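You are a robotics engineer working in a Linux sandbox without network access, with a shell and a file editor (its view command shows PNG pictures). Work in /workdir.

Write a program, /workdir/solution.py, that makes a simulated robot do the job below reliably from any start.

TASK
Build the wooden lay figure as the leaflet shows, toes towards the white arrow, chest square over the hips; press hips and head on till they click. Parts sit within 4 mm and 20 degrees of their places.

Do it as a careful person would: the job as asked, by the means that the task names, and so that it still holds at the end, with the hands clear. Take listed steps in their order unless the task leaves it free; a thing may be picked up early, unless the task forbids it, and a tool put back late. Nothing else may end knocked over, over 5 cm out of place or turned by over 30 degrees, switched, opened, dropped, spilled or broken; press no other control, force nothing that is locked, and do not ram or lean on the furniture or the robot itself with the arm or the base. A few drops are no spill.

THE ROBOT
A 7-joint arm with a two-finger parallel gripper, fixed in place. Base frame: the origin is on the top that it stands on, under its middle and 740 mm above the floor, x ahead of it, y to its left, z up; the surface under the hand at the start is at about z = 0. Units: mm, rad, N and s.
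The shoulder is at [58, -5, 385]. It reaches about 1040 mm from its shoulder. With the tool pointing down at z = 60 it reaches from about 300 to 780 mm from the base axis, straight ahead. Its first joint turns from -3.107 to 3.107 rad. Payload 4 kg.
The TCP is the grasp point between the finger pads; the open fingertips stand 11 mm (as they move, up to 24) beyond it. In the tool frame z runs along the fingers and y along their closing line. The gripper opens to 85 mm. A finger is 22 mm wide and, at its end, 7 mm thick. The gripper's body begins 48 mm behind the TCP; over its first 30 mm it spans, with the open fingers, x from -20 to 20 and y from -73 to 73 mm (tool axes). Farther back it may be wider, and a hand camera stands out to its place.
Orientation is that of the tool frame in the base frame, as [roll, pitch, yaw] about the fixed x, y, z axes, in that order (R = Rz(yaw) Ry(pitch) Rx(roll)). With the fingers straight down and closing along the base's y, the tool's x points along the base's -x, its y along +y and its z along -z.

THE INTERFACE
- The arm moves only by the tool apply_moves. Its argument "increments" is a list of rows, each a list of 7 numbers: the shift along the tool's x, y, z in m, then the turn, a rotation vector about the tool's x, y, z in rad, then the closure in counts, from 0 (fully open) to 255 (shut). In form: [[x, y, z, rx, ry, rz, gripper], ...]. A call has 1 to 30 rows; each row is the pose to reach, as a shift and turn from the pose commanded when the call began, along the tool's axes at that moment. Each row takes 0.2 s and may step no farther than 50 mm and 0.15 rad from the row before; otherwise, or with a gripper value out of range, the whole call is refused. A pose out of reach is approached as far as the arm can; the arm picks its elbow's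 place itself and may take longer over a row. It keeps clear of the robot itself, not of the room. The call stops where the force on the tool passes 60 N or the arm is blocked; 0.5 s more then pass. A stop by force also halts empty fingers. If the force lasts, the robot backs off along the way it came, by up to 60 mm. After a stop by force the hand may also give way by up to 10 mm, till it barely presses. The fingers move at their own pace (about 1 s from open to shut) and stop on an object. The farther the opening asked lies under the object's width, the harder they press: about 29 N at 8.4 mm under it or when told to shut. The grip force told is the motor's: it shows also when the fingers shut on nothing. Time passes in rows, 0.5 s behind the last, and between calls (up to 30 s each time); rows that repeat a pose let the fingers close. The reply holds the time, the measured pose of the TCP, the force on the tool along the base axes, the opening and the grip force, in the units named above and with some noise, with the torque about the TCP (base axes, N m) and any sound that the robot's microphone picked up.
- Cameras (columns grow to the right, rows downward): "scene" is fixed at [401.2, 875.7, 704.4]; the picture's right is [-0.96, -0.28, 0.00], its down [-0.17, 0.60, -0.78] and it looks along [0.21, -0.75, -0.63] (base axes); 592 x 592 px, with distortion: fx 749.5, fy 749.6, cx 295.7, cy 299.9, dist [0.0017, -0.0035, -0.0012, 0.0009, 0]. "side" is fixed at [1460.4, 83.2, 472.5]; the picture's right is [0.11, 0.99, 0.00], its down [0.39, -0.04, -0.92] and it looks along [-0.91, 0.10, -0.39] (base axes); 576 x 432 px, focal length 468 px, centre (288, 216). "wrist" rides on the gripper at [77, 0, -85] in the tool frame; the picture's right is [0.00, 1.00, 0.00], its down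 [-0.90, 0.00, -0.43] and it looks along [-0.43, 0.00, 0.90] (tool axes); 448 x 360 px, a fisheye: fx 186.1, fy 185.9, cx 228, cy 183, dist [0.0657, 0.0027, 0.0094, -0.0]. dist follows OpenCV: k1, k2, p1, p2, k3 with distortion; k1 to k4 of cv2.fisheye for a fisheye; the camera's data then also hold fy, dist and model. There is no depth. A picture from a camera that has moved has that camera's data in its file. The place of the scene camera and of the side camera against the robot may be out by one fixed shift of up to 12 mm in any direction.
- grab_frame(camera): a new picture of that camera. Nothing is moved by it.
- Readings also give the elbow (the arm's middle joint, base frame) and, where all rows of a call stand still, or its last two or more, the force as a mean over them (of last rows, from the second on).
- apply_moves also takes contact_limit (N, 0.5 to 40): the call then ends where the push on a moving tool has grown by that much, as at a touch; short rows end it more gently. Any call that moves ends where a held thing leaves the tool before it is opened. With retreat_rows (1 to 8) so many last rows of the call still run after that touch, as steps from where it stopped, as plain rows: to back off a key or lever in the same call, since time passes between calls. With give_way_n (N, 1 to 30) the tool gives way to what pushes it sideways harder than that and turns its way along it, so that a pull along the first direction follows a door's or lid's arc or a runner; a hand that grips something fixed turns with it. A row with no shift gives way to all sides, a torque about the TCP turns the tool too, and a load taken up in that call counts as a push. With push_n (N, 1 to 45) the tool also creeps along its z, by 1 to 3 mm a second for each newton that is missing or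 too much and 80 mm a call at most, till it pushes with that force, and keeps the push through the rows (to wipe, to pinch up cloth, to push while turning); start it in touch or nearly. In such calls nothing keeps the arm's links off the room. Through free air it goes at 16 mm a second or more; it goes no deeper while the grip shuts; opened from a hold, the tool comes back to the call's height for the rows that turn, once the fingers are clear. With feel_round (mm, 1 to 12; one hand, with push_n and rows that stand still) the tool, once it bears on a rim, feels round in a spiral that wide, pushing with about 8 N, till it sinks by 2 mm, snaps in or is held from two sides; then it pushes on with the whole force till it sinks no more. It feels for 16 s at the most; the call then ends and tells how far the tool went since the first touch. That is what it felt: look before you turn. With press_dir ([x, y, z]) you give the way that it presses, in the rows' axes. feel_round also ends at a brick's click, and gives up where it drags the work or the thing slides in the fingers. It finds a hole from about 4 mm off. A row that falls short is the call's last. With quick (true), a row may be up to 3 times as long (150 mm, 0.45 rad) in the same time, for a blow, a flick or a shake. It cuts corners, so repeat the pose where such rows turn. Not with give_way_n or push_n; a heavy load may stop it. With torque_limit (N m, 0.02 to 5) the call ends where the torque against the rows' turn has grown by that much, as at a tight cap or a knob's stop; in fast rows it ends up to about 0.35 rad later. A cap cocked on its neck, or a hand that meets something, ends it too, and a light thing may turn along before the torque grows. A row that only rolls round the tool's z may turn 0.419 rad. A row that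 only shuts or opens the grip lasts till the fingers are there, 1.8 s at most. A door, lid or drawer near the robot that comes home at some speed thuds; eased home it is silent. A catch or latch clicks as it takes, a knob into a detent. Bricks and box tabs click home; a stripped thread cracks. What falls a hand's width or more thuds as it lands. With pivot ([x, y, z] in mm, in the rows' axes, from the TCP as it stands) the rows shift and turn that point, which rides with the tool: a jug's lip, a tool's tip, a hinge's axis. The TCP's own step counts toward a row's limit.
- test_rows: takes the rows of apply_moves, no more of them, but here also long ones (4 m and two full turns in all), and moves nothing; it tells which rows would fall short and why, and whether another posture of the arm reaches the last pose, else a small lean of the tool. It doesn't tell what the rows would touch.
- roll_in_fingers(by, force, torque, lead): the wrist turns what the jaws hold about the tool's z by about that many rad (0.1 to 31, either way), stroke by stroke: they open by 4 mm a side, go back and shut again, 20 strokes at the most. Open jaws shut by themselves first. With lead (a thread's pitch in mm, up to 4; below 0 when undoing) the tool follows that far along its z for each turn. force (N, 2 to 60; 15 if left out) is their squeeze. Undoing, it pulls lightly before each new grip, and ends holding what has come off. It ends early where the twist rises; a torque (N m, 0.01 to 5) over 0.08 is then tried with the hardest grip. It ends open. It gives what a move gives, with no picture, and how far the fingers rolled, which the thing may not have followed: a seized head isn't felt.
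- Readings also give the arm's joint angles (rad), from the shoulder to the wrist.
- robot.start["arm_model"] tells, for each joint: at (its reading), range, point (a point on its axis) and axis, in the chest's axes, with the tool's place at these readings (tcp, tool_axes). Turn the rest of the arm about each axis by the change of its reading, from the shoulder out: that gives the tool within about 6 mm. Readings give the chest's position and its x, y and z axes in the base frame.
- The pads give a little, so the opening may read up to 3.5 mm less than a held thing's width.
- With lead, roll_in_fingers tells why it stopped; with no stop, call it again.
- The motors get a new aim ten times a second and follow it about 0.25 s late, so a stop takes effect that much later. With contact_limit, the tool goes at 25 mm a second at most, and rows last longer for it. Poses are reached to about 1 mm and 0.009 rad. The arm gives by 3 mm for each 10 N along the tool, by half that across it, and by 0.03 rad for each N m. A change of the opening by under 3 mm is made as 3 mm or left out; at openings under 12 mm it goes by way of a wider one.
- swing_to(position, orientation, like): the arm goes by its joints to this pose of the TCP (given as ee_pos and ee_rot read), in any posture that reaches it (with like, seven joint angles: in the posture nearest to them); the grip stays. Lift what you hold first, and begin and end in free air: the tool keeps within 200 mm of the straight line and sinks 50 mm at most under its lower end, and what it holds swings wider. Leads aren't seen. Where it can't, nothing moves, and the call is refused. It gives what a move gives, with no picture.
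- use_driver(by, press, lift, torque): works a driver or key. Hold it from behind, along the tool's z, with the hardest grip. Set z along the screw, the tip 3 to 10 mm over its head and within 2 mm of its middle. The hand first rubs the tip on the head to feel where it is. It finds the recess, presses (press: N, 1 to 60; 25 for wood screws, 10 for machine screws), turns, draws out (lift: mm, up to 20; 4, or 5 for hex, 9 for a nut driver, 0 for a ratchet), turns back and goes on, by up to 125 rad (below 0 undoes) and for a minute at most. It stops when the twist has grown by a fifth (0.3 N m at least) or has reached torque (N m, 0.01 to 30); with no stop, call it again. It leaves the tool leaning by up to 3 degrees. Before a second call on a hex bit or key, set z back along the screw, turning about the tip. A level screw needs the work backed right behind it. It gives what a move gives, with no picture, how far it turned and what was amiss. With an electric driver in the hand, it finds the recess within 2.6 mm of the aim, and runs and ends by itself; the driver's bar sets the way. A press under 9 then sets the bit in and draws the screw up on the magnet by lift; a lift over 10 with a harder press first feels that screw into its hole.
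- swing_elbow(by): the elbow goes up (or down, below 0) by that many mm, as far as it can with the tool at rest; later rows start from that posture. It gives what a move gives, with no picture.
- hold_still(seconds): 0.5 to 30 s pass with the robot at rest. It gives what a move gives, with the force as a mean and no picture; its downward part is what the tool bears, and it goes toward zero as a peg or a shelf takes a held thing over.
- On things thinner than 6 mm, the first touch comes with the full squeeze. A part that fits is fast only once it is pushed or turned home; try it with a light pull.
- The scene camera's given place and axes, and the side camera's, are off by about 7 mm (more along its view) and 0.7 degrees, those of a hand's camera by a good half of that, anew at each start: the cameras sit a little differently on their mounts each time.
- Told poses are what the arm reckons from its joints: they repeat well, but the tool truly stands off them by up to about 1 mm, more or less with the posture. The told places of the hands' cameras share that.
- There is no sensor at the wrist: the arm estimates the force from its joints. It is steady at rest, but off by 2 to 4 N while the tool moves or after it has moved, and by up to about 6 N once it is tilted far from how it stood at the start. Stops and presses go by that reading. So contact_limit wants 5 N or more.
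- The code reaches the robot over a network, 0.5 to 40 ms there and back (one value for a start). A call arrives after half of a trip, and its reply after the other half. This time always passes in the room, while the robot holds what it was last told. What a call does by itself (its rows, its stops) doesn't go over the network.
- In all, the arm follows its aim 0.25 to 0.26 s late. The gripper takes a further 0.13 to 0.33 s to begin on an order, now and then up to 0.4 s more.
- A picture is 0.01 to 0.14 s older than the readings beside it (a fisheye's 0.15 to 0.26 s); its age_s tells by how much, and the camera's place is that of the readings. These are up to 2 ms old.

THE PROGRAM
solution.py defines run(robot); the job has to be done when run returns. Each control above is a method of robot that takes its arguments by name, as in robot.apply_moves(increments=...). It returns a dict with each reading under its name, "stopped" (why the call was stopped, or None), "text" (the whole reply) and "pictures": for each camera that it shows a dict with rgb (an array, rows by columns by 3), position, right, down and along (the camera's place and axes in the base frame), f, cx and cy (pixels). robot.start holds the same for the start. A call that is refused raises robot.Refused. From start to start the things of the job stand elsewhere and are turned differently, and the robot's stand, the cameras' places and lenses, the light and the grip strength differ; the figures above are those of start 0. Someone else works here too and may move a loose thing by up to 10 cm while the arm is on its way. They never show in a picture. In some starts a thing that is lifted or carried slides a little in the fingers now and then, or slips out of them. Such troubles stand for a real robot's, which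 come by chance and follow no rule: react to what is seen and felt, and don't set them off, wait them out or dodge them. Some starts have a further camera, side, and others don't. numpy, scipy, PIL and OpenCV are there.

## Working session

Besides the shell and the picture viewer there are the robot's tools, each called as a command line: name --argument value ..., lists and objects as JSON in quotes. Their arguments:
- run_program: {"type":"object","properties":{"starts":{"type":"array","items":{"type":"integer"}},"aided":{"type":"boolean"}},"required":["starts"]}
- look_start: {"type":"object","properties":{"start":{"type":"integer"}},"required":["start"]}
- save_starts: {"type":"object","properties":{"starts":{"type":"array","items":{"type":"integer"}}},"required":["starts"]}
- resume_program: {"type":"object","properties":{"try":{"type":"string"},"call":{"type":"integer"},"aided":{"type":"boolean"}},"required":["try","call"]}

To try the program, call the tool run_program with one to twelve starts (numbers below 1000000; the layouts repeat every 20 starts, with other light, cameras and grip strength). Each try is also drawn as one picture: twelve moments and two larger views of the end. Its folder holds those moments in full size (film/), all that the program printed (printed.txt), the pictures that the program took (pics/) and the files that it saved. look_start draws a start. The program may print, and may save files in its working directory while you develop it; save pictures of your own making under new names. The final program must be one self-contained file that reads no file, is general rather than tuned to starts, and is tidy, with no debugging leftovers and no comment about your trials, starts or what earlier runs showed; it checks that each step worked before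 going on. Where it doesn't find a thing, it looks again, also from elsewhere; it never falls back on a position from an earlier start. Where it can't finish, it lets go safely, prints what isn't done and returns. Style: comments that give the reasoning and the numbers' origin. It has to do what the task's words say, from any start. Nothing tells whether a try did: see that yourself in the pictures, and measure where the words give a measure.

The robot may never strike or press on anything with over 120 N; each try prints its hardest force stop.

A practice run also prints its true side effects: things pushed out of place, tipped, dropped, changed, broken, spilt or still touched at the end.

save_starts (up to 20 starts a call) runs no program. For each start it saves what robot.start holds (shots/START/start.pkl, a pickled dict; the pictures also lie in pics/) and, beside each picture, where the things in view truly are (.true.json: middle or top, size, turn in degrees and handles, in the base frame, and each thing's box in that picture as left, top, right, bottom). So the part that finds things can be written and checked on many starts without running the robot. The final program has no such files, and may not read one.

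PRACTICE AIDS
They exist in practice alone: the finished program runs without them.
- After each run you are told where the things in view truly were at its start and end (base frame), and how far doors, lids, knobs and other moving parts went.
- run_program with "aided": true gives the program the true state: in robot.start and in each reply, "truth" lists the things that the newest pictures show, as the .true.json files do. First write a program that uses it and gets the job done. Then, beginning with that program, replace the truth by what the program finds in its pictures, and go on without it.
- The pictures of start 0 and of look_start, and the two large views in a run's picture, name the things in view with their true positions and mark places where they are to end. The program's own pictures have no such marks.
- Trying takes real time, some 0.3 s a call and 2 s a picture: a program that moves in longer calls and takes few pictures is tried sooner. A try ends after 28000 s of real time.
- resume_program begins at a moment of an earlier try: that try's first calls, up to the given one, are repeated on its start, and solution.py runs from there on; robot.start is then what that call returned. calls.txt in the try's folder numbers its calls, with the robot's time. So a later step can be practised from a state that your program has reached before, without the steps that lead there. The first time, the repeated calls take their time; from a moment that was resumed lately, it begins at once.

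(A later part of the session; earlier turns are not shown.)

```bash
cd /workdir; cat src/e_view.py src/f_room.py
```

```text
# --------------------------------------------------------------------------
# Pictures, and fitting shapes to them
# --------------------------------------------------------------------------

# The wrist camera's told place in the tool frame.
MOUNT = axes([-0.9026, 0, -0.4304], [-0.4304, 0, 0.9026], [76.85, 0, -84.66])


class Mounting:
    """How a camera truly sits against its told place; all its pictures share this."""

    def __init__(self):
        self.error = np.eye(4)


class View:
    """One picture. For the wrist camera, width is the hand's opening, since the hand shows in it."""

    def __init__(self, picture, mounting, width=None):
        self.rgb, self.mounting, self.width = np.ascontiguousarray(picture["rgb"]), mounting, width
        told = np.column_stack([picture[name] for name in ("right", "down", "along")])
        self.told = frame(Rotation.from_matrix(told).as_matrix(), picture["position"])
        self.tool = self.told @ inv(MOUNT)
        self.focal = np.array([picture["f"], picture.get("fy", picture["f"])], float)
        self.centre = np.array([picture["cx"], picture["cy"]], float)
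        self.fisheye = picture.get("model") == "fisheye"
        self.lens = np.array(picture.get("dist", np.zeros(5)), float)
        self.field = self.maps = None
        self.carried = []  # the part in the hand, where it was for this picture
        lab = cv2.cvtColor(self.rgb.astype(np.float32) / 255, cv2.COLOR_RGB2Lab)
        # Shading changes lightness more than colour, so colour counts double.
        self.lab = cv2.GaussianBlur(lab, (0, 0), 0.6) * np.float32([1, 2, 2])

    @property
    def pose(self):
        return self.told @ self.mounting.error

    @property
    def eye(self):
        return self.pose[:3, 3]

    def moved(self, tool):
        """The wrist camera as it would look with the tool at another pose; the picture stays the old one."""
        other = copy.copy(self)
        other.tool, other.told = tool, tool @ MOUNT
        return other

    def pixels(self, local):
        """Where points given in the camera's frame show in the picture."""
        k, flat = self.lens, np.linalg.norm(local[..., :2], axis=-1, keepdims=True) + 1e-9
        if self.fisheye:
            t = np.arctan2(flat, local[..., 2:])
            xy = local[..., :2] / flat * t * (1 + t ** 2 * (k[0] + t ** 2 * (k[1] + t ** 2 * (k[2] + t ** 2 * k[3]))))
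        else:
            xy = local[..., :2] / np.maximum(local[..., 2:], 1e-3)
            r2 = np.minimum(np.sum(xy ** 2, -1, keepdims=True), 1)
            xy = xy * (1 + r2 * (k[0] + r2 * k[1]) + 2 * (xy @ k[[3, 2]])[..., None]) + r2 * k[[3, 2]]
        return xy * self.focal + self.centre

    def project(self, points):
        return self.pixels(apply(inv(self.pose), points))

    def shows(self, points, border=3):
        """Whether the points lie in the picture and are not behind the hand."""
        uv = self.project(points)
        seen = ((uv > border) & (uv < np.array(self.rgb.shape[1::-1]) - 1 - border)).all(-1)
        if self.fisheye:
            seen &= np.linalg.norm(uv - self.centre, axis=-1) < 0.48 * self.rgb.shape[1] - border
        if self.width is not None:
            seen[seen] = ~behind_hand(apply(inv(self.tool), self.eye), apply(inv(self.tool), points[seen]), self.width)
        return seen

    def open_field(self):
        """A mask of the pixels that show the room, not the lens's rim or the hand."""
        if self.field is None:
            self.field = np.ones(self.rgb.shape[:2], np.uint8)
            if self.fisheye:
                self.field[:] = 0
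                cv2.circle(self.field, tuple(map(int, self.centre)), int(0.48 * self.rgb.shape[1]), 1, -1)
            if self.width is not None:
                for low, high in sight_boxes(self.width):
                    uv = self.project(apply(self.tool, box_points(low - 4, high + 4, 15)))
                    cv2.fillConvexPoly(self.field, cv2.convexHull(uv.astype(np.int32)), 0)
            self.field = self.field > 0
        return self.field

    def silhouette(self, points):
        """A mask of the pixels that the convex solid through these points covers."""
        rays = unit(apply(inv(self.pose), points))
        mask = np.zeros(self.rgb.shape[:2], np.uint8)
        cv2.fillConvexPoly(mask, cv2.convexHull(np.int32(self.pixels(rays) * 8)), 1, shift=3)
        return mask > 0

    def sample(self, image, uv):
        """The image's values at a two-dimensional array of pixel places."""
        uv = uv.astype(np.float32)
        return cv2.remap(image, uv[..., 0], uv[..., 1], cv2.INTER_LINEAR, borderMode=cv2.BORDER_REPLICATE)

    def find_edges(self, uv, normals, reach):
        """For each line through uv along its normal: how far off the best edge lies (px), and its strength."""
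        offsets = np.arange(-reach - 1, reach + 1.1, 0.5)
        lines = uv[:, None] + offsets[:, None] * normals[:, None]
        aside = 0.7 * normals[:, None, ::-1] * [1, -1]
        colour = (self.sample(self.lab, lines + aside) + self.sample(self.lab, lines - aside)) / 2
        slope, offsets = np.linalg.norm(colour[:, 2:] - colour[:, :-2], axis=2), offsets[1:-1]
        peak = (slope[:, 1:-1] >= slope[:, :-2]) & (slope[:, 1:-1] > slope[:, 2:])
        worth = peak * np.sqrt(slope[:, 1:-1]) * np.exp(-(offsets[1:-1] / reach) ** 2)
        rows, best = np.arange(len(uv)), worth.argmax(1) + 1
        before, top, after = (slope[rows, best + i] for i in (-1, 0, 1))
        fine = np.clip(0.5 * (before - after) / np.minimum(before - 2 * top + after, -1e-6), -1, 1)
        return offsets[best] + 0.5 * fine, top * (worth.max(1) > 0)

    def find_hole(self, uv, radius, reach):
        """The middle of the dark spot of about this radius (px) within reach of uv, or None."""
        half = int(reach + 3 * radius + 3)
        middle = np.round(uv)
        around = grid(*[np.arange(-half, half + 1)] * 2)[:, ::-1].reshape(2 * half + 1, -1, 2)
        red = self.sample(self.rgb[..., 0], middle + around).astype(np.float32)
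        size = 2 * int(1.5 * radius + 1.5) + 1
        filled = cv2.morphologyEx(red, cv2.MORPH_CLOSE, cv2.getStructuringElement(cv2.MORPH_ELLIPSE, (size, size)))
        dark = (filled - red) / (filled + 10)
        score = cv2.GaussianBlur(dark, (0, 0), radius / 2) * (np.linalg.norm(around, axis=2) < reach + 1)
        best = np.unravel_index(score.argmax(), score.shape)
        if score[best] < 0.28:
            return None
        weight = np.maximum(dark - 0.3 * dark[best], 0) * (np.linalg.norm(around - around[best], axis=2) < radius + 2.5)
        return middle + np.tensordot(weight, around, 2) / weight.sum()


def behind_hand(eye, points, width):
    """Whether the fingers or the palm lie between eye and the points (all in the tool frame)."""
    boxes = sight_boxes(width) + [[-1.0], [1.0]]
    rays = points - eye
    rays = np.where(np.abs(rays) < 1e-6, 1e-6, rays)
    ends = (boxes - eye)[None] / rays[:, None, None]
    enter, leave = ends.min(2).max(2), ends.max(2).min(2)
    return ((enter < leave) & (enter < 1) & (leave > 0)).any(1)


class Body:
    """A shape at a pose."""

    def __init__(self, kind, pose):
        self.kind, self.shape, self.pose = kind, SHAPES[kind], pose
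        self.seen = 0  # how many points of its outline the last fit's pictures showed

    @property
    def middle(self):
        return apply(self.pose, self.shape.middle)

    def cloud(self):
        return apply(self.pose, self.shape.points)

    def hides(self, eye, points, colours=""):
        back = inv(self.pose)
        return self.shape.hides(apply(back, eye), apply(back, points), colours)

    def outline(self, view, others=(), spacing=2.0):
        """The visible outline in a picture: points, outward normals, and each point's colour."""
        eye, found = apply(inv(self.pose), view.eye), []
        for loft in list(self.shape.lofts) + list(self.shape.marks):
            points, normals = loft.outline(eye, spacing / view.focal[0])
            free = ~self.shape.hides(eye, points + 0.8 * normals, loft.colour)
            found.append((points[free], normals[free], np.full(free.sum(), loft.colour)))
        points, normals, colours = map(np.concatenate, zip(*found))
        points, normals = apply(self.pose, points), normals @ self.pose[:3, :3].T
        seen = view.shows(points)
        for other in [*others, *view.carried]:
            if other is not self:
                seen[seen] = ~other.hides(view.eye, points[seen] + normals[seen], colours[seen])
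        return points[seen], normals[seen], colours[seen]

    def measure(self, view, others, reach):
        """Compare the body with a picture.

        Gives rows of (point, direction in the picture, miss along it in px, weight, px by which it
        shifts if the body swells by 1 mm), and how much of the outline has an edge within a pixel.
        """
        points, normals, colours = self.outline(view, others)
        if len(points) < 8:
            return np.zeros((0, 8)), (0, 0)
        uv = view.project(points)
        swell = (view.project(points + 0.1 * normals) - uv) / 0.1
        across = unit(swell)
        miss, strength = view.find_edges(uv, across, reach)
        # Neighbouring points err alike (shading, a slightly wrong shape), so each counts for little.
        weight = np.clip((strength - 1.5) / 6, 0, 1) * np.where(colours == "steel", 0.6, 1.0)
        rows = [np.column_stack([points, across, miss, weight, np.linalg.norm(swell, axis=1)])]
        wood = colours != "steel"
        tally = np.sum((np.abs(miss) < 1) * np.clip((strength - 1) / 3, 0, 1) * wood), wood.sum()
        for mouth, outward in self.shape.holes:
            mouth, outward = apply(self.pose, [mouth]), self.pose[:3, :3] @ outward
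            radius = BORE * view.focal[0] / np.linalg.norm(view.eye - mouth)
            rim = mouth + outward + 4 * np.vstack([self.pose[:3, :2].T, -self.pose[:3, :2].T])
            if (radius < 1.4 or angle(outward, view.eye - mouth[0]) > 1.05 or not view.shows(rim).all()
                    or any(other.hides(view.eye, rim).any() for other in [self, *others, *view.carried])):
                continue
            spot = view.find_hole(view.project(mouth[0]), radius, reach)
            if spot is not None:
                rows.append(np.column_stack([mouth[[0, 0]], np.eye(2), spot - view.project(mouth[0]), [30, 30], [0, 0]]))
        return np.vstack(rows), tally


class Group:
    """Bodies that are fitted as one rigid thing."""

    def __init__(self, bodies):
        self.bodies, self.shape = bodies, bodies[0].shape

    @property
    def pose(self):
        return self.bodies[0].pose

    @pose.setter
    def pose(self, pose):
        move = pose @ inv(self.pose)
        for body in self.bodies:
            body.pose = move @ body.pose

    @property
    def middle(self):
        return self.bodies[0].middle

    def measure(self, view, others, reach):
        rows, tallies = zip(*[body.measure(view, others, reach) for body in self.bodies])
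        return np.vstack(rows), np.sum(tallies, 0)


def pixel_slopes(view, rows):
    """How the measured direction of each row changes as its point moves (px per mm, base axes)."""
    uv = view.project(rows[:, :3])
    return np.column_stack([np.sum((view.project(rows[:, :3] + 0.05 * e) - uv) * rows[:, 3:5], 1) / 0.05
                            for e in np.eye(3)])


def fit(bodies, views, others=(), reaches=(6, 4, 3, 2, 2), doubt=(10, 0.3), hold=None, mounting=None):
    """Move the bodies till their outlines and holes agree with the pictures.

    doubt (mm, rad) is how far off the present poses may be. hold(body) may give further rows
    (slopes against the body's shift and turn, and the miss), such as that it rests on the table.
    With a mounting, that camera's error is fitted too. Gives each body's share of matched outline.
    """
    first = [body.pose for body in bodies]
    size = 7 * len(bodies) + 6
    for reach in reaches:
        slopes, misses, weights, tallies = [np.zeros((0, size))], [[]], [[]], np.zeros((len(bodies), 2))
        for i, body in enumerate(bodies):
            for view in views:
                rows, tally = body.measure(view, others, reach)
                tallies[i] += tally
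                g = pixel_slopes(view, rows)
                J = np.zeros((len(rows), size))
                J[:, 7 * i:7 * i + 7] = np.hstack([g, np.cross(rows[:, :3] - body.middle, g), rows[:, 7:]])
                if view.mounting is mounting:
                    R = view.pose[:3, :3]
                    J[:, -6:] = -np.hstack([g @ R, np.cross(rows[:, :3] - view.eye, g) @ R])
                slopes.append(J), misses.append(rows[:, 5]), weights.append(rows[:, 6])
        J, miss, weight = map(np.concatenate, (slopes, misses, weights))
        A, b = np.zeros((size, size)), np.zeros(size)
        for i, body in enumerate(bodies):
            own = slice(7 * i, 7 * i + 6)
            back = np.concatenate([apply(first[i], body.shape.middle) - body.middle, rotvec(first[i] @ inv(body.pose))])
            rows = np.column_stack([np.eye(6), back]) / np.repeat(doubt, 3)[:, None]
            if hold:
                rows = np.vstack([rows, hold(body)])
            A[own, own], b[own] = rows[:, :6].T @ rows[:, :6], rows[:, :6].T @ rows[:, 6]
            # Blur and shading make outlines look 0.3 mm too wide or narrow, which must not pass for distance.
            A[own.stop, own.stop] = 0.3 ** -2
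        A[-6:, -6:] = np.diag(np.repeat([5.0, 0.01], 3) ** -2)
        step = np.zeros(size)
        for scale in np.geomspace(reach, max(0.5, reach / 5), 6):
            w = weight / (1 + ((miss - J @ step) / scale) ** 2) ** 2
            step = np.linalg.solve(A + J.T @ (J * w[:, None]), b + J.T @ (miss * w))
        for body, move in zip(bodies, step[:-6].reshape(-1, 7)):
            body.pose = shift(move[:3]) @ turn(move[3:6], body.middle) @ body.pose
        if mounting:
            mounting.error = mounting.error @ shift(step[-6:-3]) @ turn(step[-3:])
    for body, tally in zip(bodies, tallies):
        body.seen = tally[1]
    return tallies[:, 0] / np.maximum(tallies[:, 1], 1)


# --------------------------------------------------------------------------
# Keeping clear, and moving
# --------------------------------------------------------------------------

CUBE = grid([0, 1], [0, 1], [0, 1])


class Room:
    """What stands on the table, as clouds of points, and how far the robot is from it."""

    def __init__(self, kinematics):
        self.kin = kinematics
        # The robot's own mounting plate and mast.
        self.clouds = {"robot": np.vstack([box_points([-105, -175, 0], [115, 210, 105], 20),
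                                           box_points([-95, 135, 105], [-45, 185, 900], 25)])}
        self.board = self.stand = None

    def ground(self, points, rim=0.0):
        """Height of the table, the board or the stand's disc under the points; rim widens the board."""
        points = np.asarray(points, float)
        if self.board is None:
            return np.full(points.shape[:-1], BOARD_TOP)
        local = apply(inv(self.board.pose), points)[..., :2]
        height = np.where((np.abs(local) < BOARD_HALF + rim).all(-1), BOARD_TOP, 0.0)
        return np.where(np.linalg.norm(points[..., :2] - self.stand.pose[:2, 3], axis=-1) < DISC_RADIUS, DISC_TOP, height)

    def points(self, skip=()):
        return np.vstack([cloud for name, cloud in self.clouds.items() if name not in skip])

    def note(self, *bodies):
        for body in bodies:
            self.clouds[body] = body.cloud()

    @staticmethod
    def around(points, spots):
        """The points that a hand working at one of the spots could meet; far ones are thinned out."""
        distance = cKDTree(spots).query(points)[0]
        return np.vstack([points[distance < 70], thin(points[(distance >= 70) & (distance < 290)], 5.0)])

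    @staticmethod
    def gap(poses, boxes, points, enough=20.0, too_close=-np.inf):
        """Least distance (up to enough) of boxes that ride with the poses from the points."""
        least = enough
        low, high = boxes[:, 0].min(0) - enough, boxes[:, 1].max(0) + enough
        for T in np.reshape(poses, (-1, 4, 4)):
            local = (points - T[:3, 3]) @ T[:3, :3]
            local = local[((local > low) & (local < high)).all(1)]
            if len(local):
                least = min(least, box_gap(local, boxes).min())
            if least < too_close:
                break
        return least

    def floor_gaps(self, poses, boxes):
        """For each pose, the least height of the boxes' corners over the board or the table."""
        corners = (boxes[:, None, 0] + CUBE * (boxes[:, None, 1] - boxes[:, None, 0])).reshape(-1, 3)
        poses = np.reshape(poses, (-1, 4, 4))
        corners = corners @ poses[:, :3, :3].transpose(0, 2, 1) + poses[:, None, :3, 3]
        return (corners[..., 2] - self.ground(corners, 1.0)).min(1)

    def floor_gap(self, poses, boxes):
        return self.floor_gaps(poses, boxes).min()

    def arm_gap(self, q, points):
        """Least distance of the links, taken as 100 mm thick, from the points and the table."""
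        T, joints, _ = self.kin.forward(q)
        chain = np.concatenate([joints[:, [3, 5]], (T[:, :3, 3] - 175 * T[:, :3, 2])[:, None]], 1)
        spots = np.concatenate([chain[:, i] + s * (chain[:, i + 1] - chain[:, i])
                                for i in (0, 1) for s in np.linspace(0, 1, 8)])
        tall = points[points[:, 2] > spots[:, 2].min() - 100]
        return min(cKDTree(tall).query(spots)[0].min() if len(tall) else 100, spots[:, 2].min() - BOARD_TOP) - 50
```

```bash
cd /workdir; cat src/g_drive.py src/h_find.py
```

```text
def closure_for(width):
    """The closure in counts that gives this opening: 0 is 85 mm, 255 is shut."""
    return int(np.clip(round((85.1 - width) / 0.332), 0, 255))


class Driver:
    """Moves the arm clear of what the room holds, works the fingers and takes pictures."""

    CLEAR = 10.0  # mm kept round the hand and its load on the way between places

    def __init__(self, robot):
        self.robot, self.reading = robot, robot.start
        self.kin = Kinematics(robot.start)
        self.room = Room(self.kin)
        self.mountings = {camera: Mounting() for camera in ("wrist", "scene", "side")}
        self.closure, self.clicked, self.random = 0, False, np.random.default_rng(0)
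        self.load = None  # the held part, with its pose in the tool frame
        self.view = None  # the wrist camera's last picture
        self.aim, self.drift = self.told, np.eye(4)

    @property
    def joints(self):
        return np.array(self.reading["joint angles"], float)

    @property
    def width(self):
        return float(self.reading["gripper_width"])

    @property
    def told(self):
        return frame(Rotation.from_euler("xyz", self.reading["ee_rot"]).as_matrix(), self.reading["ee_pos"])

    @property
    def tool(self):
        """The tool's pose. The camera's told place is the finer reading, so the last picture trims it."""
        return self.told @ self.drift

    def clearance(self, poses, points, enough=20.0, too_close=-np.inf):
        """Least distance (up to enough) of the hand and its load, at these tool poses, from the points and the table."""
        solids = [(poses, hand_boxes(self.width))]
        if self.load:
            solids.append((poses @ self.load.pose, self.load.shape.boxes))
        for solid in solids:
            enough = min(enough, self.room.floor_gap(*solid))
            if enough > too_close:
                enough = self.room.gap(*solid, points, enough, too_close)
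        return enough

    def call(self, control, **arguments):
        """Work one of the robot's controls; keep the readings, and whether a click was heard."""
        self.reading = control(**arguments)
        self.clicked |= bool(re.search(r"^heard:.*(click|snap)", self.reading["text"], re.MULTILINE))

    def rest(self):
        self.call(self.robot.hold_still, seconds=0.5)

    def look(self, camera="wrist"):
        """A picture, after a rest that is longer than a picture's age."""
        self.rest()
        picture = self.robot.grab_frame(camera=camera)["pictures"][camera]
        if camera != "wrist":
            return View(picture, self.mountings[camera])
        self.view = View(picture, self.mountings[camera], self.width)
        self.drift = inv(self.told) @ self.view.tool
        if self.load:
            self.view.carried = [Body(self.load.kind, self.view.tool @ self.load.pose)]
        return self.view

    def grip(self, width):
        self.closure = closure_for(width)
        self.move(np.zeros((1, 6)))

    def move(self, rows, **options):
        """Run rows of (shift in mm, turn); tells whether something stopped them."""
        increments = [[*map(float, row[:3] / 1000), *map(float, row[3:]), self.closure] for row in rows]
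        self.call(self.robot.apply_moves, increments=increments, **options)
        stopped = self.reading["stopped"] is not None
        self.aim = self.aim @ frame(turn(rows[-1][3:])[:3, :3], rows[-1][:3])
        # Rows count from the commanded pose, which the arm follows in steps of 1 mm and 0.009 rad.
        # Keeping track of it saves adding that error twice; after a stop it is no longer known.
        miss = inv(self.aim) @ self.told
        if stopped or "push_n" in options or np.linalg.norm(miss[:3, 3]) > 2.5 or np.linalg.norm(rotvec(miss)) > 0.025:
            self.aim = self.told
        return stopped

    def glide(self, goal, step=30.0, **options):
        """A straight move with rows of at most step mm; tells whether something stopped it."""
        way = inv(self.aim @ self.drift) @ goal
        way = np.concatenate([way[:3, 3], rotvec(way)])
        count = int(np.clip(np.ceil(max(np.linalg.norm(way[:3]) / step, np.linalg.norm(way[3:]) / 0.12)), 1, 30))
        return self.move(np.outer(np.arange(1, count + 1) / count, way), **options)

    def nudge(self, offset, **options):
        """A straight move by this offset (base axes) from where the tool is aimed."""
        return self.glide(shift(offset) @ self.aim @ self.drift, **options)

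    def push_down(self, most, far=6.5):
        """Press with a growing force till a click is heard, the force is most or the tool sank far; then ease off.

        The arm gives twice as much along the tool as across it, so a leaning tool has to aim
        that much more along itself, or it would shove the loose stand aside.
        """
        start, idle = self.told, self.reading["force"][2]
        way = np.append(unit(-start[2, :3] * [1, 1, 2]), np.zeros(3))
        sent = sunk = 0.0
        while not self.clicked and self.reading["force"][2] - idle < most and sunk < far and sent < 16:
            self.move([way])
            sent, sunk = sent + 1, (inv(start) @ self.told)[:3, 3] @ way[:3]
            note("  push", sent, sunk, self.reading["force"][2] - idle, self.clicked)
        self.move([-(sent - sunk + 0.3) * way])
        self.aim = self.told

    def get_clear(self):
        """Rise gently till the hand is clear of everything, as a route needs it to be."""
        for _ in range(6):
            if self.clearance(self.tool, self.room.points()) > 3 or self.nudge(20 * Z, contact_limit=10):
                return

    def can_glide(self, ways, points, margin):
        """Whether the straight moves (from, to) are clear, and the arm can follow the first."""
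        poses = np.array([between(*way, share) for way in ways for share in (0.2, 0.4, 0.7, 1)])
        if self.clearance(poses, points, margin + 1, margin) <= margin:
            return False
        postures = self.track(self.joints, poses[[1, 3]])
        return postures is not None and self.room.arm_gap(postures, points) > 8

    def track(self, q, poses):
        """The postures that follow the poses from q on, or None where the arm can't."""
        postures = []
        for goal in poses:
            found, arrived = self.kin.solve(goal, q)
            if not arrived[0] or np.abs(found[0] - q).max() > 1.0:
                return None
            q = found[0]
            postures.append(q)
        return np.array(postures)

    def free(self, a, b, points, margin):
        """Whether the swing from posture a to b is clear."""
        ends = self.kin.forward([a, (a + b) / 2, b])[0]
        way = np.linalg.norm(np.diff(ends[:, :3, 3], axis=0), axis=1).sum()
        q = np.linspace(a, b, int(max(way / 12, np.abs(a - b).max() / 0.08)) + 2)
        return (self.room.arm_gap(q, points) > margin
                and self.clearance(self.kin.forward(q)[0], points, margin + 1, margin) > margin)

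    def route(self, goal):
        """Postures to swing through to reach the posture goal: straight, or over what is in the way."""
        points, ends = self.room.points(), np.array([self.joints, goal])
        poses = self.kin.forward(ends)[0]
        # An end that is itself close to something sets the margin for the leg that touches it.
        margins = [min(self.CLEAR, 0.7 * self.clearance(T, points)) for T in poses]
        if margins[1] < 1.0:
            return None
        if min(margins) > 0.6 * self.CLEAR and self.free(*ends, points, min(margins)):
            return [goal]
        for height in sorted({*(poses[:, 2, 3].max() + 40, poses[:, 2, 3].min() + 60), 200, 290, 380, 470}):
            legs = [self.climb(q, T, height, points, margin) for q, T, margin in zip(ends, poses, margins)]
            if all(legs) and self.free(legs[0][-1], legs[1][-1], points, min(self.CLEAR, 1.4 * max(margins))):
                return legs[0][1:] + legs[1][::-1]
        return None

    def climb(self, q, T, height, points, margin):
        """A clear way from posture q up to a TCP height: straight up, or drawn in towards the robot."""
        rise = height - T[2, 3]
        if rise < 5:
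            return [q]
        inward = -unit(T[:3, 3] * [1, 1, 0])
        for way in (Z, Z + 0.6 * inward, Z - 0.5 * T[:3, 2], Z - 0.6 * inward):
            top = self.track(q, [shift(way / way[2] * rise * s) @ T for s in (0.33, 0.67, 1)])
            if top is not None and self.free(q, top[-1], points, margin):
                return [q, top[-1]]
        return None

    def swing(self, route):
        """Swing through the postures, in steps short enough for the robot's limits on a swing's path."""
        for goal in route:
            begin = self.joints
            if np.abs(goal - begin).max() < 0.004:
                continue
            for count in range(int(np.ceil(np.abs(goal - begin).max() / 1.3)), 30):
                q = np.linspace(begin, goal, 2 * count + 1)
                spots = self.kin.forward(q)[0][:, :3, 3]
                bow = spots[1::2] - (spots[:-1:2] + spots[2::2]) / 2
                if np.linalg.norm(bow, axis=1).max() < 100 and bow[:, 2].min() > -30:
                    break
            for posture in q[2::2]:
                self.swing_to(posture)

    def swing_to(self, posture):
        """One swing; where the robot refuses it, the same way in halves."""
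        T = self.kin.forward(posture)[0][0]
        try:
            self.call(self.robot.swing_to, position=T[:3, 3].tolist(), like=posture.tolist(),
                      orientation=Rotation.from_matrix(T[:3, :3]).as_euler("xyz").tolist())
        except self.robot.Refused as refusal:
            if np.abs(posture - self.joints).max() < 0.15:
                raise Trouble(f"the robot refused a swing ({refusal})") from None
            self.swing_to((self.joints + posture) / 2)
            self.swing_to(posture)
        self.aim = T
        if self.reading["stopped"] or np.linalg.norm(self.tool[:3, 3] - T[:3, 3]) > 10:
            self.aim = self.told
            raise Trouble(f"a swing ended early ({self.reading['stopped']})")

    def effort(self, q):
        """What speaks against postures: the way there, and their strain."""
        return 0.3 * np.abs(q - self.joints) @ [1.5, 1.5, 0.7, 1, 0.6, 0.8, 0.4] + self.kin.strain(q)

    def go_to_any(self, choices, tries=12):
        """Swing to the best of the (cost, tool pose) choices that is clear and in reach; tells if one was."""
        self.get_clear()
        points, found = self.room.points(), []
        for cost, T in sorted(choices, key=lambda choice: choice[0]):
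            if len(found) >= tries or (found and cost > min(found)[0]):
                break
            if self.clearance(T, points, 20, self.CLEAR) > 1.5 * self.CLEAR:
                q = self.kin.postures(T)
                if len(q):
                    efforts = self.effort(q)
                    found.append((cost + efforts.min(), q[efforts.argmin()].tolist()))
        for _, q in sorted(found):
            route = self.route(np.array(q))
            if route:
                self.swing(route)
                return True
        return False


# --------------------------------------------------------------------------
# Finding things in pictures
# --------------------------------------------------------------------------

def log_colour(view, blur):
    return np.log(cv2.GaussianBlur(view.rgb.astype(np.float32), (0, 0), blur) + 8)


def on_picture(view, image, points):
    """The image's values where the points show; NaN outside the picture and where the hand is."""
    uv = view.project(points)
    cols, rows = np.moveaxis(np.round(uv).astype(int), -1, 0)
    height, width = image.shape[:2]
    inside = (cols >= 0) & (cols < width) & (rows >= 0) & (rows < height)
    cols, rows = cols * inside, rows * inside
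    values = image[rows, cols].astype(np.float32)
    values[~(inside & view.open_field()[rows, cols])] = np.nan
    return values


def find_board(views):
    """The grey board: the rectangle of its size along whose edges the table outside is redder than the inside."""
    cell = 6.0
    size, (long, wide) = 330, np.round(BOARD_HALF / cell).astype(int)
    ticks = (np.arange(size) - size // 2) * cell
    centre = np.array([450.0, 0.0])  # the field covers all that the arm reaches ahead of it
    flat = grid(ticks, ticks).reshape(size, size, 2)
    points = np.dstack([flat + centre, np.full((size, size), BOARD_TOP)])
    maps = [on_picture(view, log_colour(view, 1.0) @ np.float32([1, 0, -1]), points) for view in views]
    best = (-np.inf, None)
    for yaw in np.arange(0, np.pi, 0.04):
        source = (flat @ turn(Z * yaw)[:2, :2].T / cell + size // 2).astype(np.float32)
        score = 0
        for red in maps:
            red = cv2.remap(red, source[..., 1], source[..., 0], cv2.INTER_NEAREST, borderValue=np.nan)
            for axis, reach, length in ((0, long, wide), (1, wide, long)):
                rise = np.clip(np.nan_to_num(np.roll(red, -2, axis) - np.roll(red, 2, axis)), -0.25, 0.25)
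                rise = ndimage.uniform_filter1d(rise, 2 * length, 1 - axis) * np.sqrt(length)
                score = score + np.roll(rise, -reach, axis) - np.roll(rise, reach, axis)
        spot = np.unravel_index(score.argmax(), score.shape)
        if score[spot] > best[0]:
            best = (score[spot], shift([*centre, 0]) @ turn(Z * yaw) @ shift([*flat[spot], 0]))
    return Body("board", best[1])


def find_stand(views, board):
    """The stand: a dark disc on the board, with a white arrow 40 mm from its middle."""
    xs, ys = (np.arange(-half, half, 2.0) for half in BOARD_HALF)
    points = apply(board.pose, grid(xs, ys, [DISC_TOP])).reshape(len(xs), len(ys), 3)
    maps = np.array([on_picture(view, log_colour(view, 0.5)[..., 2], points) for view in views])
    maps -= np.nanmedian(maps, (1, 2), keepdims=True)
    light = np.nansum(maps, 0) / np.maximum(np.isfinite(maps).sum(0), 1)
    radius = 2 * np.linalg.norm(grid(*[np.arange(-35, 36)] * 2), axis=1).reshape(71, 71)
    disc, ring = radius < 52, (radius > 60) & (radius < 70)
    darker = cv2.filter2D(np.clip(light, -0.7, 0.2), -1, ring / ring.sum() - disc / disc.sum())
    white = ndimage.gaussian_filter(light, 2) - ndimage.median_filter(light, 21)
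    yaws = np.arange(0, 2 * np.pi, 0.05)
    scores = np.array([darker + 0.5 * np.roll(white, np.round(20 * heading(yaw + np.pi / 2)[:2]).astype(int), (0, 1))
                       for yaw in yaws])[:, 27:-27, 27:-27]
    k, i, j = np.unravel_index(scores.argmax(), scores.shape)
    return Body("stand", board.pose @ shift([xs[i + 27], ys[j + 27], 0]) @ turn(Z * yaws[k]))


def orient_board(views, board):
    """Turn the board's frame so that the wooden holder stands where its shape has it."""
    def match(pose):
        return fit([Body("holder", pose)], views, reaches=(6, 4, 2), doubt=(5, 0.01))[0]
    board.pose = max(board.pose, board.pose @ turn(Z * np.pi), key=match)


def upright(body, slack=0.001):
    """A hold for fit: the body leans by about slack rad at most."""
    return np.column_stack([np.eye(6)[3:5], np.cross(body.pose[:3, 2], Z)[:2]]) / slack


def standing(body):
    """A hold for fit: the body is upright, and its origin lies on the table to a third of a mm."""
    return np.vstack([upright(body), 3 * np.append(np.eye(6)[2], -body.pose[2, 3])])


def find_leaflet(views, board):
    """The leaflet behind the board: the leaning sheet whose margin is whiter than what lies round it."""
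    rim = np.vstack([grid(np.linspace(-200, 200, 9), [0]), grid([-210, 210], np.linspace(0.05, 0.9, 5)),
                     grid(np.linspace(-200, 200, 5), [1])])
    out = np.column_stack([np.trunc(rim[:, 0] / 210), np.trunc(2 * rim[:, 1] - 1)])
    face = np.array([X, [0, 139, 265]])
    blues = [log_colour(view, 0.8)[..., 2] for view in views]
    best, places = np.array([0, 220, 0]), grid(np.arange(-300, 301, 15), np.arange(-100, 121, 10), np.arange(-0.5, 0.51, 0.05))
    for reach in (14.0, 6.0):
        places = best + places
        score = 0
        cos, sin = np.cos(places[:, 2:]), np.sin(places[:, 2:])
        sides = []
        for side in (-reach, reach):
            x, y, z = ((rim + side * out * [1, 1 / 300]) @ face).T
            sides.append(apply(board.pose, np.stack([places[:, :1] + cos * x - sin * y,
                                                     places[:, 1:2] + sin * x + cos * y, z + 0 * cos], -1)))
        for view, blue in zip(views, blues):
            step = on_picture(view, blue, sides[0]) - on_picture(view, blue, sides[1])
            score = score + np.clip(np.nan_to_num(step), -0.5, 0.5).sum(1)
        best, places = places[score.argmax()], grid(np.arange(-20, 21, 4), np.arange(-16, 17, 4), np.arange(-0.08, 0.081, 0.016))
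    return Body("leaflet", board.pose @ shift([*best[:2], 0]) @ turn(Z * best[2]))
```

```bash
cd /workdir; cat src/i_parts.py src/k_survey.py
```

```text
# --------------------------------------------------------------------------
# Finding the parts: carve out where the pictures agree on wood, try shapes in it, fit their outlines
# --------------------------------------------------------------------------

def colour_maps(view, board):
    """Two maps from 0 to 1: how much each pixel looks like wood, and like yellow cloth.

    Wood is told from what it lies on, the board or the table, whose colour there is taken
    from the pixels round about. Shadows only darken, so they count for nothing.
    """
    if view.maps is None:
        # Plain differences suit bright pictures, and ratios suit shade.
        logs = log_colour(view, 0.7)
        levels = np.exp(logs)
        tones = np.dstack([levels[..., 1], levels[..., 0] - levels[..., 2], logs[..., :1] - logs[..., [2, 1]]])
        on_board, around = (view.silhouette(apply(board.pose, box_points([*-half, 9], [*half, 9], 20)))
                            for half in (BOARD_HALF, BOARD_HALF + [130, 80]))
        inner, outer = (how(np.uint8(on_board), np.ones((5, 5))) > 0 for how in (cv2.erode, cv2.dilate))
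        wood = np.ones(on_board.shape, np.float32)
        # With each background go the rises of the four tones at which a pixel is surely wood.
        for own, applies, sure in ((inner, wood > 0, [999, 42, 0.3, 9]), (around & ~outer, ~inner, [52, 55, 0.3, 0.14])):
            own = own & view.open_field()
            back = usual = np.median(tones[own], 0) if own.sum() > 100 else np.zeros(4)
            for slack in (1.5, 1.0, 0.7, 0.7):
                plain = np.float32(own & (np.abs((tones - back) / sure) < slack).all(2))[::4, ::4, None]
                sums = ndimage.gaussian_filter(np.dstack([tones[::4, ::4] * plain, plain]), (6, 6, 0))
                back = cv2.resize((sums[..., :4] + 1e-4 * usual) / (sums[..., 4:] + 1e-4), wood.shape[::-1])
            wood[applies] = np.minimum(wood, np.clip(((tones - back) / sure).max(2), 0, 1))[applies]
        # Yellow has its green nearer to its red than wood has.
        yellow = np.uint8((logs @ [-1, 2, -1] > 0.36) | (levels @ [-1, 2, -1] > 42))
        yellow = cv2.morphologyEx(yellow, cv2.MORPH_OPEN, np.ones((9, 9)))
        yellow = ndimage.binary_fill_holes(cv2.morphologyEx(yellow, cv2.MORPH_CLOSE, np.ones((15, 15))))
        view.maps = np.dstack([wood * ~yellow, yellow])
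    return view.maps


def carve(views, board, points, channel):
    """For each point, how far the pictures agree that wood (0) or cloth (1) shows there; near ones count more."""
    total, weights, count = np.zeros((3, len(points)))
    for view in views:
        value = on_picture(view, colour_maps(view, board)[..., channel], points)
        weight = np.isfinite(value) / np.sum((points - view.eye) ** 2, 1) ** 1.5
        total, weights, count = total + weight * np.nan_to_num(value), weights + weight, count + (weight > 0)
    return np.where(count > 1, total / (weights + 1e-30), 0)


class Volume:
    """Where the pictures agree on wood, in a box (low and high x and y in the board's frame)."""

    CELL = 3.0

    def __init__(self, views, room, low, high, known):
        self.room, board = room, room.board
        ticks = [np.arange(a, b, self.CELL) for a, b in zip([*low, 0], [*high, 84])]
        self.place = board.pose @ shift([*low, 0])
        points = apply(board.pose, grid(*ticks))
        wood = carve(views, board, points, 0) * (points[:, 2] > room.ground(points) - 1)
        self.points, self.wood = points, wood.reshape([len(t) for t in ticks])
        self.floor = points[::len(ticks[2])].copy()
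        self.floor[:, 2] = room.ground(self.floor)
        for body in known:
            self.remove(body)

    def remove(self, body):
        """Take out the wood that this body accounts for."""
        wood = self.wood.reshape(-1)
        near = np.flatnonzero((wood > 0.3) & (np.linalg.norm(self.points - body.middle, axis=1) < body.shape.radius + 5))
        points = self.points[near]
        wood[near[(cKDTree(body.cloud()).query(points)[0] < 3) | body.shape.inside(apply(inv(body.pose), points))]] = 0.3

    def at(self, points, order):
        cells = apply(inv(self.place), points) / self.CELL
        return ndimage.map_coordinates(self.wood, np.moveaxis(cells, -1, 0), order=order, cval=0.3)

    def agreement(self, shape, poses, order=1):
        """For each pose: how much more wood there is just inside the shape than just outside."""
        inside, outside = (points @ poses[:, :3, :3].transpose(0, 2, 1) + poses[:, None, :3, 3] for points in shape.probes)
        aloft = outside[..., 2] > self.room.ground(outside) + 2
        return (self.at(inside, order) ** 2).mean(1) - 0.6 * (self.at(outside, order) ** 2 * aloft).sum(1) / (aloft.sum(1) + 1)

    def guesses(self, kind, count):
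        """The likeliest distinct poses of a kind of part."""
        shape, poses = SHAPES[kind], []
        for rest in rest_poses(kind):
            # The thickest place of the part is tried on every column that shows wood at its height.
            core = apply(rest, shape.core)
            spots = self.floor[self.at(self.floor + core[2] * Z, 1) > 0.62][::2]
            upright = kind in ROUND and abs(rest[2, 2]) > 0.9
            for yaw in np.arange(0, 2 * np.pi, 9 if upright else 6 / shape.radius):
                tried = np.tile(turn(Z * yaw) @ shift(-core * [1, 1, 0]) @ rest, (len(spots), 1, 1))
                tried[:, :3, 3] += spots
                poses.append(tried)
        poses = np.concatenate(poses)
        scores = np.concatenate([self.agreement(shape, some, 0) for some in np.array_split(poses, len(poses) // 4000 + 1)])
        found = []
        while len(found) < count and len(scores) and scores.max() > 0.15:
            best = poses[scores.argmax()]
            found.append(self.polish(shape, best))
            scores[pose_gap(kind, best, poses) < 0.3 * shape.radius] = 0
        return found

    def polish(self, shape, pose):
        """Climb to the best pose nearby, in all six directions."""
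        for size in (3, 3, 3, 3, 2, 2, 2, 1, 1, 1):
            middle = apply(pose, shape.middle)
            steps = size * np.vstack([np.zeros(6), np.eye(6), -np.eye(6)])
            tried = np.array([shift(step[:3]) @ turn(step[3:] / shape.radius, middle) @ pose for step in steps])
            pose = tried[self.agreement(shape, tried).argmax()]
        return pose


def pose_gap(kind, pose, poses):
    """How far the ends of a part lie apart between poses; turns that leave it looking the same don't count."""
    shape = SHAPES[kind]
    ends = shape.middle + shape.half * np.vstack([np.eye(3), -np.eye(3)])[[2, 5] if kind in ROUND else slice(None)]
    gaps = [np.linalg.norm(ends @ poses[..., :3, :3].swapaxes(-1, -2) + poses[..., None, :3, 3] - apply(pose @ twin, ends),
                           axis=-1).max(-1) for twin in TWINS.get(kind, [np.eye(4)])]
    return np.min(gaps, 0)


def nearest_views(views, point, count):
    seeing = [view for view in views if view.shows(point[None], 12)[0]]
    return sorted(seeing, key=lambda view: np.linalg.norm(view.eye - point))[:count]


def rivals(body):
    """Poses that fill nearly the same room as the body's, and so may be mistaken for it."""
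    def over(about):
        return [turn(np.pi * axis, about) for axis in (X, Y)]
    if body.kind == "arm":
        others = [shift(Z * slide) @ end @ turn(Z * roll, LIMB_X * X) for slide in (-6, 0, 6) for roll in (0, np.pi)
                  for end in (np.eye(4), turn(np.pi * X, -41 * Z))]
    elif body.kind == "shin":
        others = [turn(Z * roll) for roll in np.arange(1, 6) * np.pi / 3]
    elif body.kind in ("head", "ball"):
        others = [turn(tilt * heading(k * np.pi / 2), body.shape.core[2] * Z) for tilt in (0.35, 0.8) for k in range(4)]
    else:
        others = over(body.shape.core[2] * Z if body.kind == "hips" else body.shape.middle)[:1]
    return [Body(body.kind, body.pose @ other) for other in others]


def best_fit(body, views, others):
    """Fit the body and its rivals to the pictures, and keep the pose that matches best."""
    before = body.pose
    for _ in range(2):
        tried = [body] + rivals(body)
        matches = [fit([one], views, others, (4, 3, 2, 2), (4, 0.2))[0] for one in tried]
        best = int(np.argmax(np.add(matches, 0.01 * (np.arange(len(tried)) == 0))))
        body.pose, body.match = tried[best].pose, matches[best]
        if best == 0:
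            break
    body.pose = nearest_alike(body.kind, body.pose, before)
    return body


def tidy(part):
    """Give a round part the frame that rest_poses would: the ball's z axis up, and a lying one's y axis up."""
    if part.kind == "ball" and part.pose[2, 2] < 0:
        part.pose = part.pose @ TWINS["ball"][1]
    if part.kind in ROUND and abs(part.pose[2, 2]) < 0.99:
        part.pose = axes(Z, part.pose[:3, 2], part.pose[:3, 3])
    return part


def find_parts(views, room, low, high, wanted, known, passes=3):
    """The wanted parts (a list of kinds) that are found in the box; each further pass takes a poorer match."""
    volume, found, wanted = Volume(views, room, low, high, known), [], list(wanted)
    # Small parts fit inside large ones, so the large and the plain cases are taken out first.
    for good, count in ((0.88, 4), (0.75, 8), (0.55, 12))[:passes]:
        for kind in ("chest", "hips", "shin", "thigh", "head", "arm", "ball"):
            while kind in wanted:
                tried = [Body(kind, pose) for pose in volume.guesses(kind, count)]
                for body in tried:
                    body.match = fit([body], nearest_views(views, body.middle, 5), known + found, (4, 3, 2, 2), (4, 0.2))[0]
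                    body.filled = volume.agreement(body.shape, body.pose[None])[0]
                tried = [body for body in tried if body.match > good and body.filled > 0.15]
                if not tried:
                    break
                best = max(tried, key=lambda body: body.match + 0.5 * body.filled)
                found.append(tidy(best_fit(best, nearest_views(views, best.middle, 5), known + found)))
                volume.remove(found[-1])
                wanted.remove(kind)
    return found


def find_cloth(views, board):
    """Points all over the yellow shirts, which are under 70 mm high, and a low rim of 16 mm for the board under them."""
    ticks = np.arange(-680, 681, 8.0), np.arange(-230, 380, 8.0), np.arange(6, 71, 8.0)
    points = apply(board.pose, grid(*ticks))
    cloth = carve(views, board, points, 1).reshape([len(t) for t in ticks]) > 0.7
    # Cloth lies on the table, so nothing counts that has no cloth under it.
    cloth &= ndimage.binary_opening(cloth[..., :3].any(2), np.ones((3, 3)))[..., None]
    cloth = np.flip(np.logical_or.accumulate(np.flip(cloth, 2), 2), 2)
    cloth[..., 0] = ndimage.binary_dilation(cloth[..., 0], np.ones((5, 5)))
    return points[(cloth & ~ndimage.binary_erosion(cloth)).ravel()]


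# --------------------------------------------------------------------------
# Looking the table over
# --------------------------------------------------------------------------

def camera_poses(eye, target, rolls=12, dips=(0.0, 0.25, 0.5)):
    """Tool poses that put the wrist camera at eye and show target, clear of the fingers.

    A dip shows the target that far above the picture's middle. Gives (dip, pose) pairs.
    """
    straight = axes(X if abs(unit(target - eye)[0]) < 0.9 else Y, target - eye, eye)
    return [(dip, straight @ turn(Z * roll) @ turn(-X * dip) @ inv(MOUNT))
            for roll in np.arange(rolls) * 2 * np.pi / rolls for dip in dips]


class Survey:
    """Looks the table over: the board, the stand, what is in the way, and the camera's own mounting."""

    def __init__(self, driver):
        self.driver, self.room = driver, driver.room
        self.views = []
        self.holder, self.pins = Body("holder", np.eye(4)), Body("pins", np.eye(4))

    def view_from(self, eye, target, prefer=None):
        """Take a picture of target from eye, or from as near to eye as the arm gets."""
        for nearer in (0, 50, 110):
            moved = eye + nearer * (0.3 * Z - unit(eye * [1, 1, 0]))
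            choices = [(0.5 * abs(dip - 0.3) + 0.3 * angle(T[:3, 2], -Z) + (prefer(T) if prefer else 0), T)
                       for dip, T in camera_poses(moved, target)]
            if self.driver.go_to_any(choices):
                self.views.append(self.driver.look())
                return self.views[-1]
        return None

    def find_board(self):
        driver, room = self.driver, self.room
        # Till the leaflet is found, nothing below its height of 265 mm counts as free.
        room.clouds["unseen"] = grid(span(150, 1000, 15), span(-600, 900, 15), [268])
        driver.glide(shift(Z * max(0, 335 - driver.tool[2, 3])) @ driver.tool)
        self.views.append(driver.look())
        self.scene = driver.look("scene")
        board = find_board([self.scene, *self.views])
        for x in (-130, 130):
            self.view_from(apply(board.pose, [x, 0, 430]), apply(board.pose, [x / 2, 0, 0]))
        board = find_board([self.scene, *self.views])
        wrist = driver.mountings["wrist"]
        fit([board], self.views, reaches=(8, 6, 4, 3), hold=standing, mounting=wrist)
        orient_board(self.views, board)
        self.stand = find_stand(self.views[1:], board)
        fit([self.stand, board], self.views, reaches=(4, 3, 2), hold=standing, mounting=wrist)
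        self.board = room.board = board
        room.stand = self.stand
        self.leaflet = find_leaflet([self.scene, *self.views], board)
        del room.clouds["unseen"]
        # Till the parts and the cloth are found, nothing below their height counts as free.
        room.clouds["unseen"] = apply(board.pose, grid(span(-650, 650, 15), span(-250, 350, 15), [115]))
        self.note_fixtures()

    def note_fixtures(self):
        self.holder.pose = self.pins.pose = self.board.pose
        self.room.note(self.holder, self.pins, self.stand, self.leaflet)
        rim = box_points([*-BOARD_HALF, BOARD_TOP], [*BOARD_HALF, BOARD_TOP], 3)
        self.room.clouds["rim"] = apply(self.board.pose, rim[np.isclose(np.abs(rim[:, :2]), BOARD_HALF).any(1)])

    def calibrate(self):
        """See the stand from four sides, the hand rolled and tilted differently each time."""
        middle, wrist = apply(self.stand.pose, 60 * Z), self.driver.mountings["wrist"]
        for k in range(4):
            side = self.stand.pose[:3, :3] @ heading(np.pi / 4 + k * np.pi / 2)
            self.view_from(middle + 120 * side + 180 * Z, middle, lambda T: 1.5 * angle(T[:3, 0], side))
        fit([self.stand, self.board], self.views, hold=standing, mounting=wrist)

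    def around(self, spot):
        """Pictures of a spot and 150 mm round it, from four sides."""
        views = [self.view_from(spot * [1, 1, 0] + 90 * heading(k * np.pi / 2) + 250 * Z, spot) for k in range(4)]
        return [view for view in views if view]

    def circle(self, stand, top):
        """Pictures of a figure of this height: from four sides above its top, and from two before its feet."""
        spots = [(k * np.pi / 2 + np.pi / 4, top + 50, top - 70) for k in range(4)]
        spots += [(yaw - np.pi / 2, 170, 60) for yaw in (-0.7, 0.7) if top > 180]
        views = [self.view_from(apply(stand, 160 * heading(yaw) + Z * height), apply(stand, Z * target))
                 for yaw, height, target in spots]
        return [view for view in views if view]

    def overview(self, length=350, back=105, front=-125):
        """Pictures from 285 mm up, in two rows along the board, by default to 30 mm past its ends."""
        spots = [(x, y) for y, way in ((back, -1), (front, 1)) for x in way * span(-length, length, 175)]
        views = [self.view_from(apply(self.board.pose, [x, y, 285]), apply(self.board.pose, [0.85 * x, 0.6 * y, 0]))
                 for x, y in spots]
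        return [view for view in views if view]

    def first_look(self):
        """Find all that stands on the table but the parts; gives the pictures in which to look for those."""
        self.find_board()
        far = len(self.views)
        self.calibrate()
        self.overview()
        fit([self.stand, self.board], self.views, reaches=(3, 2, 2), hold=standing, mounting=self.driver.mountings["wrist"])
        self.note_fixtures()
        self.room.clouds["cloth"] = find_cloth(self.views[far:], self.board)
        del self.room.clouds["unseen"]
        return self.views[far:]
```

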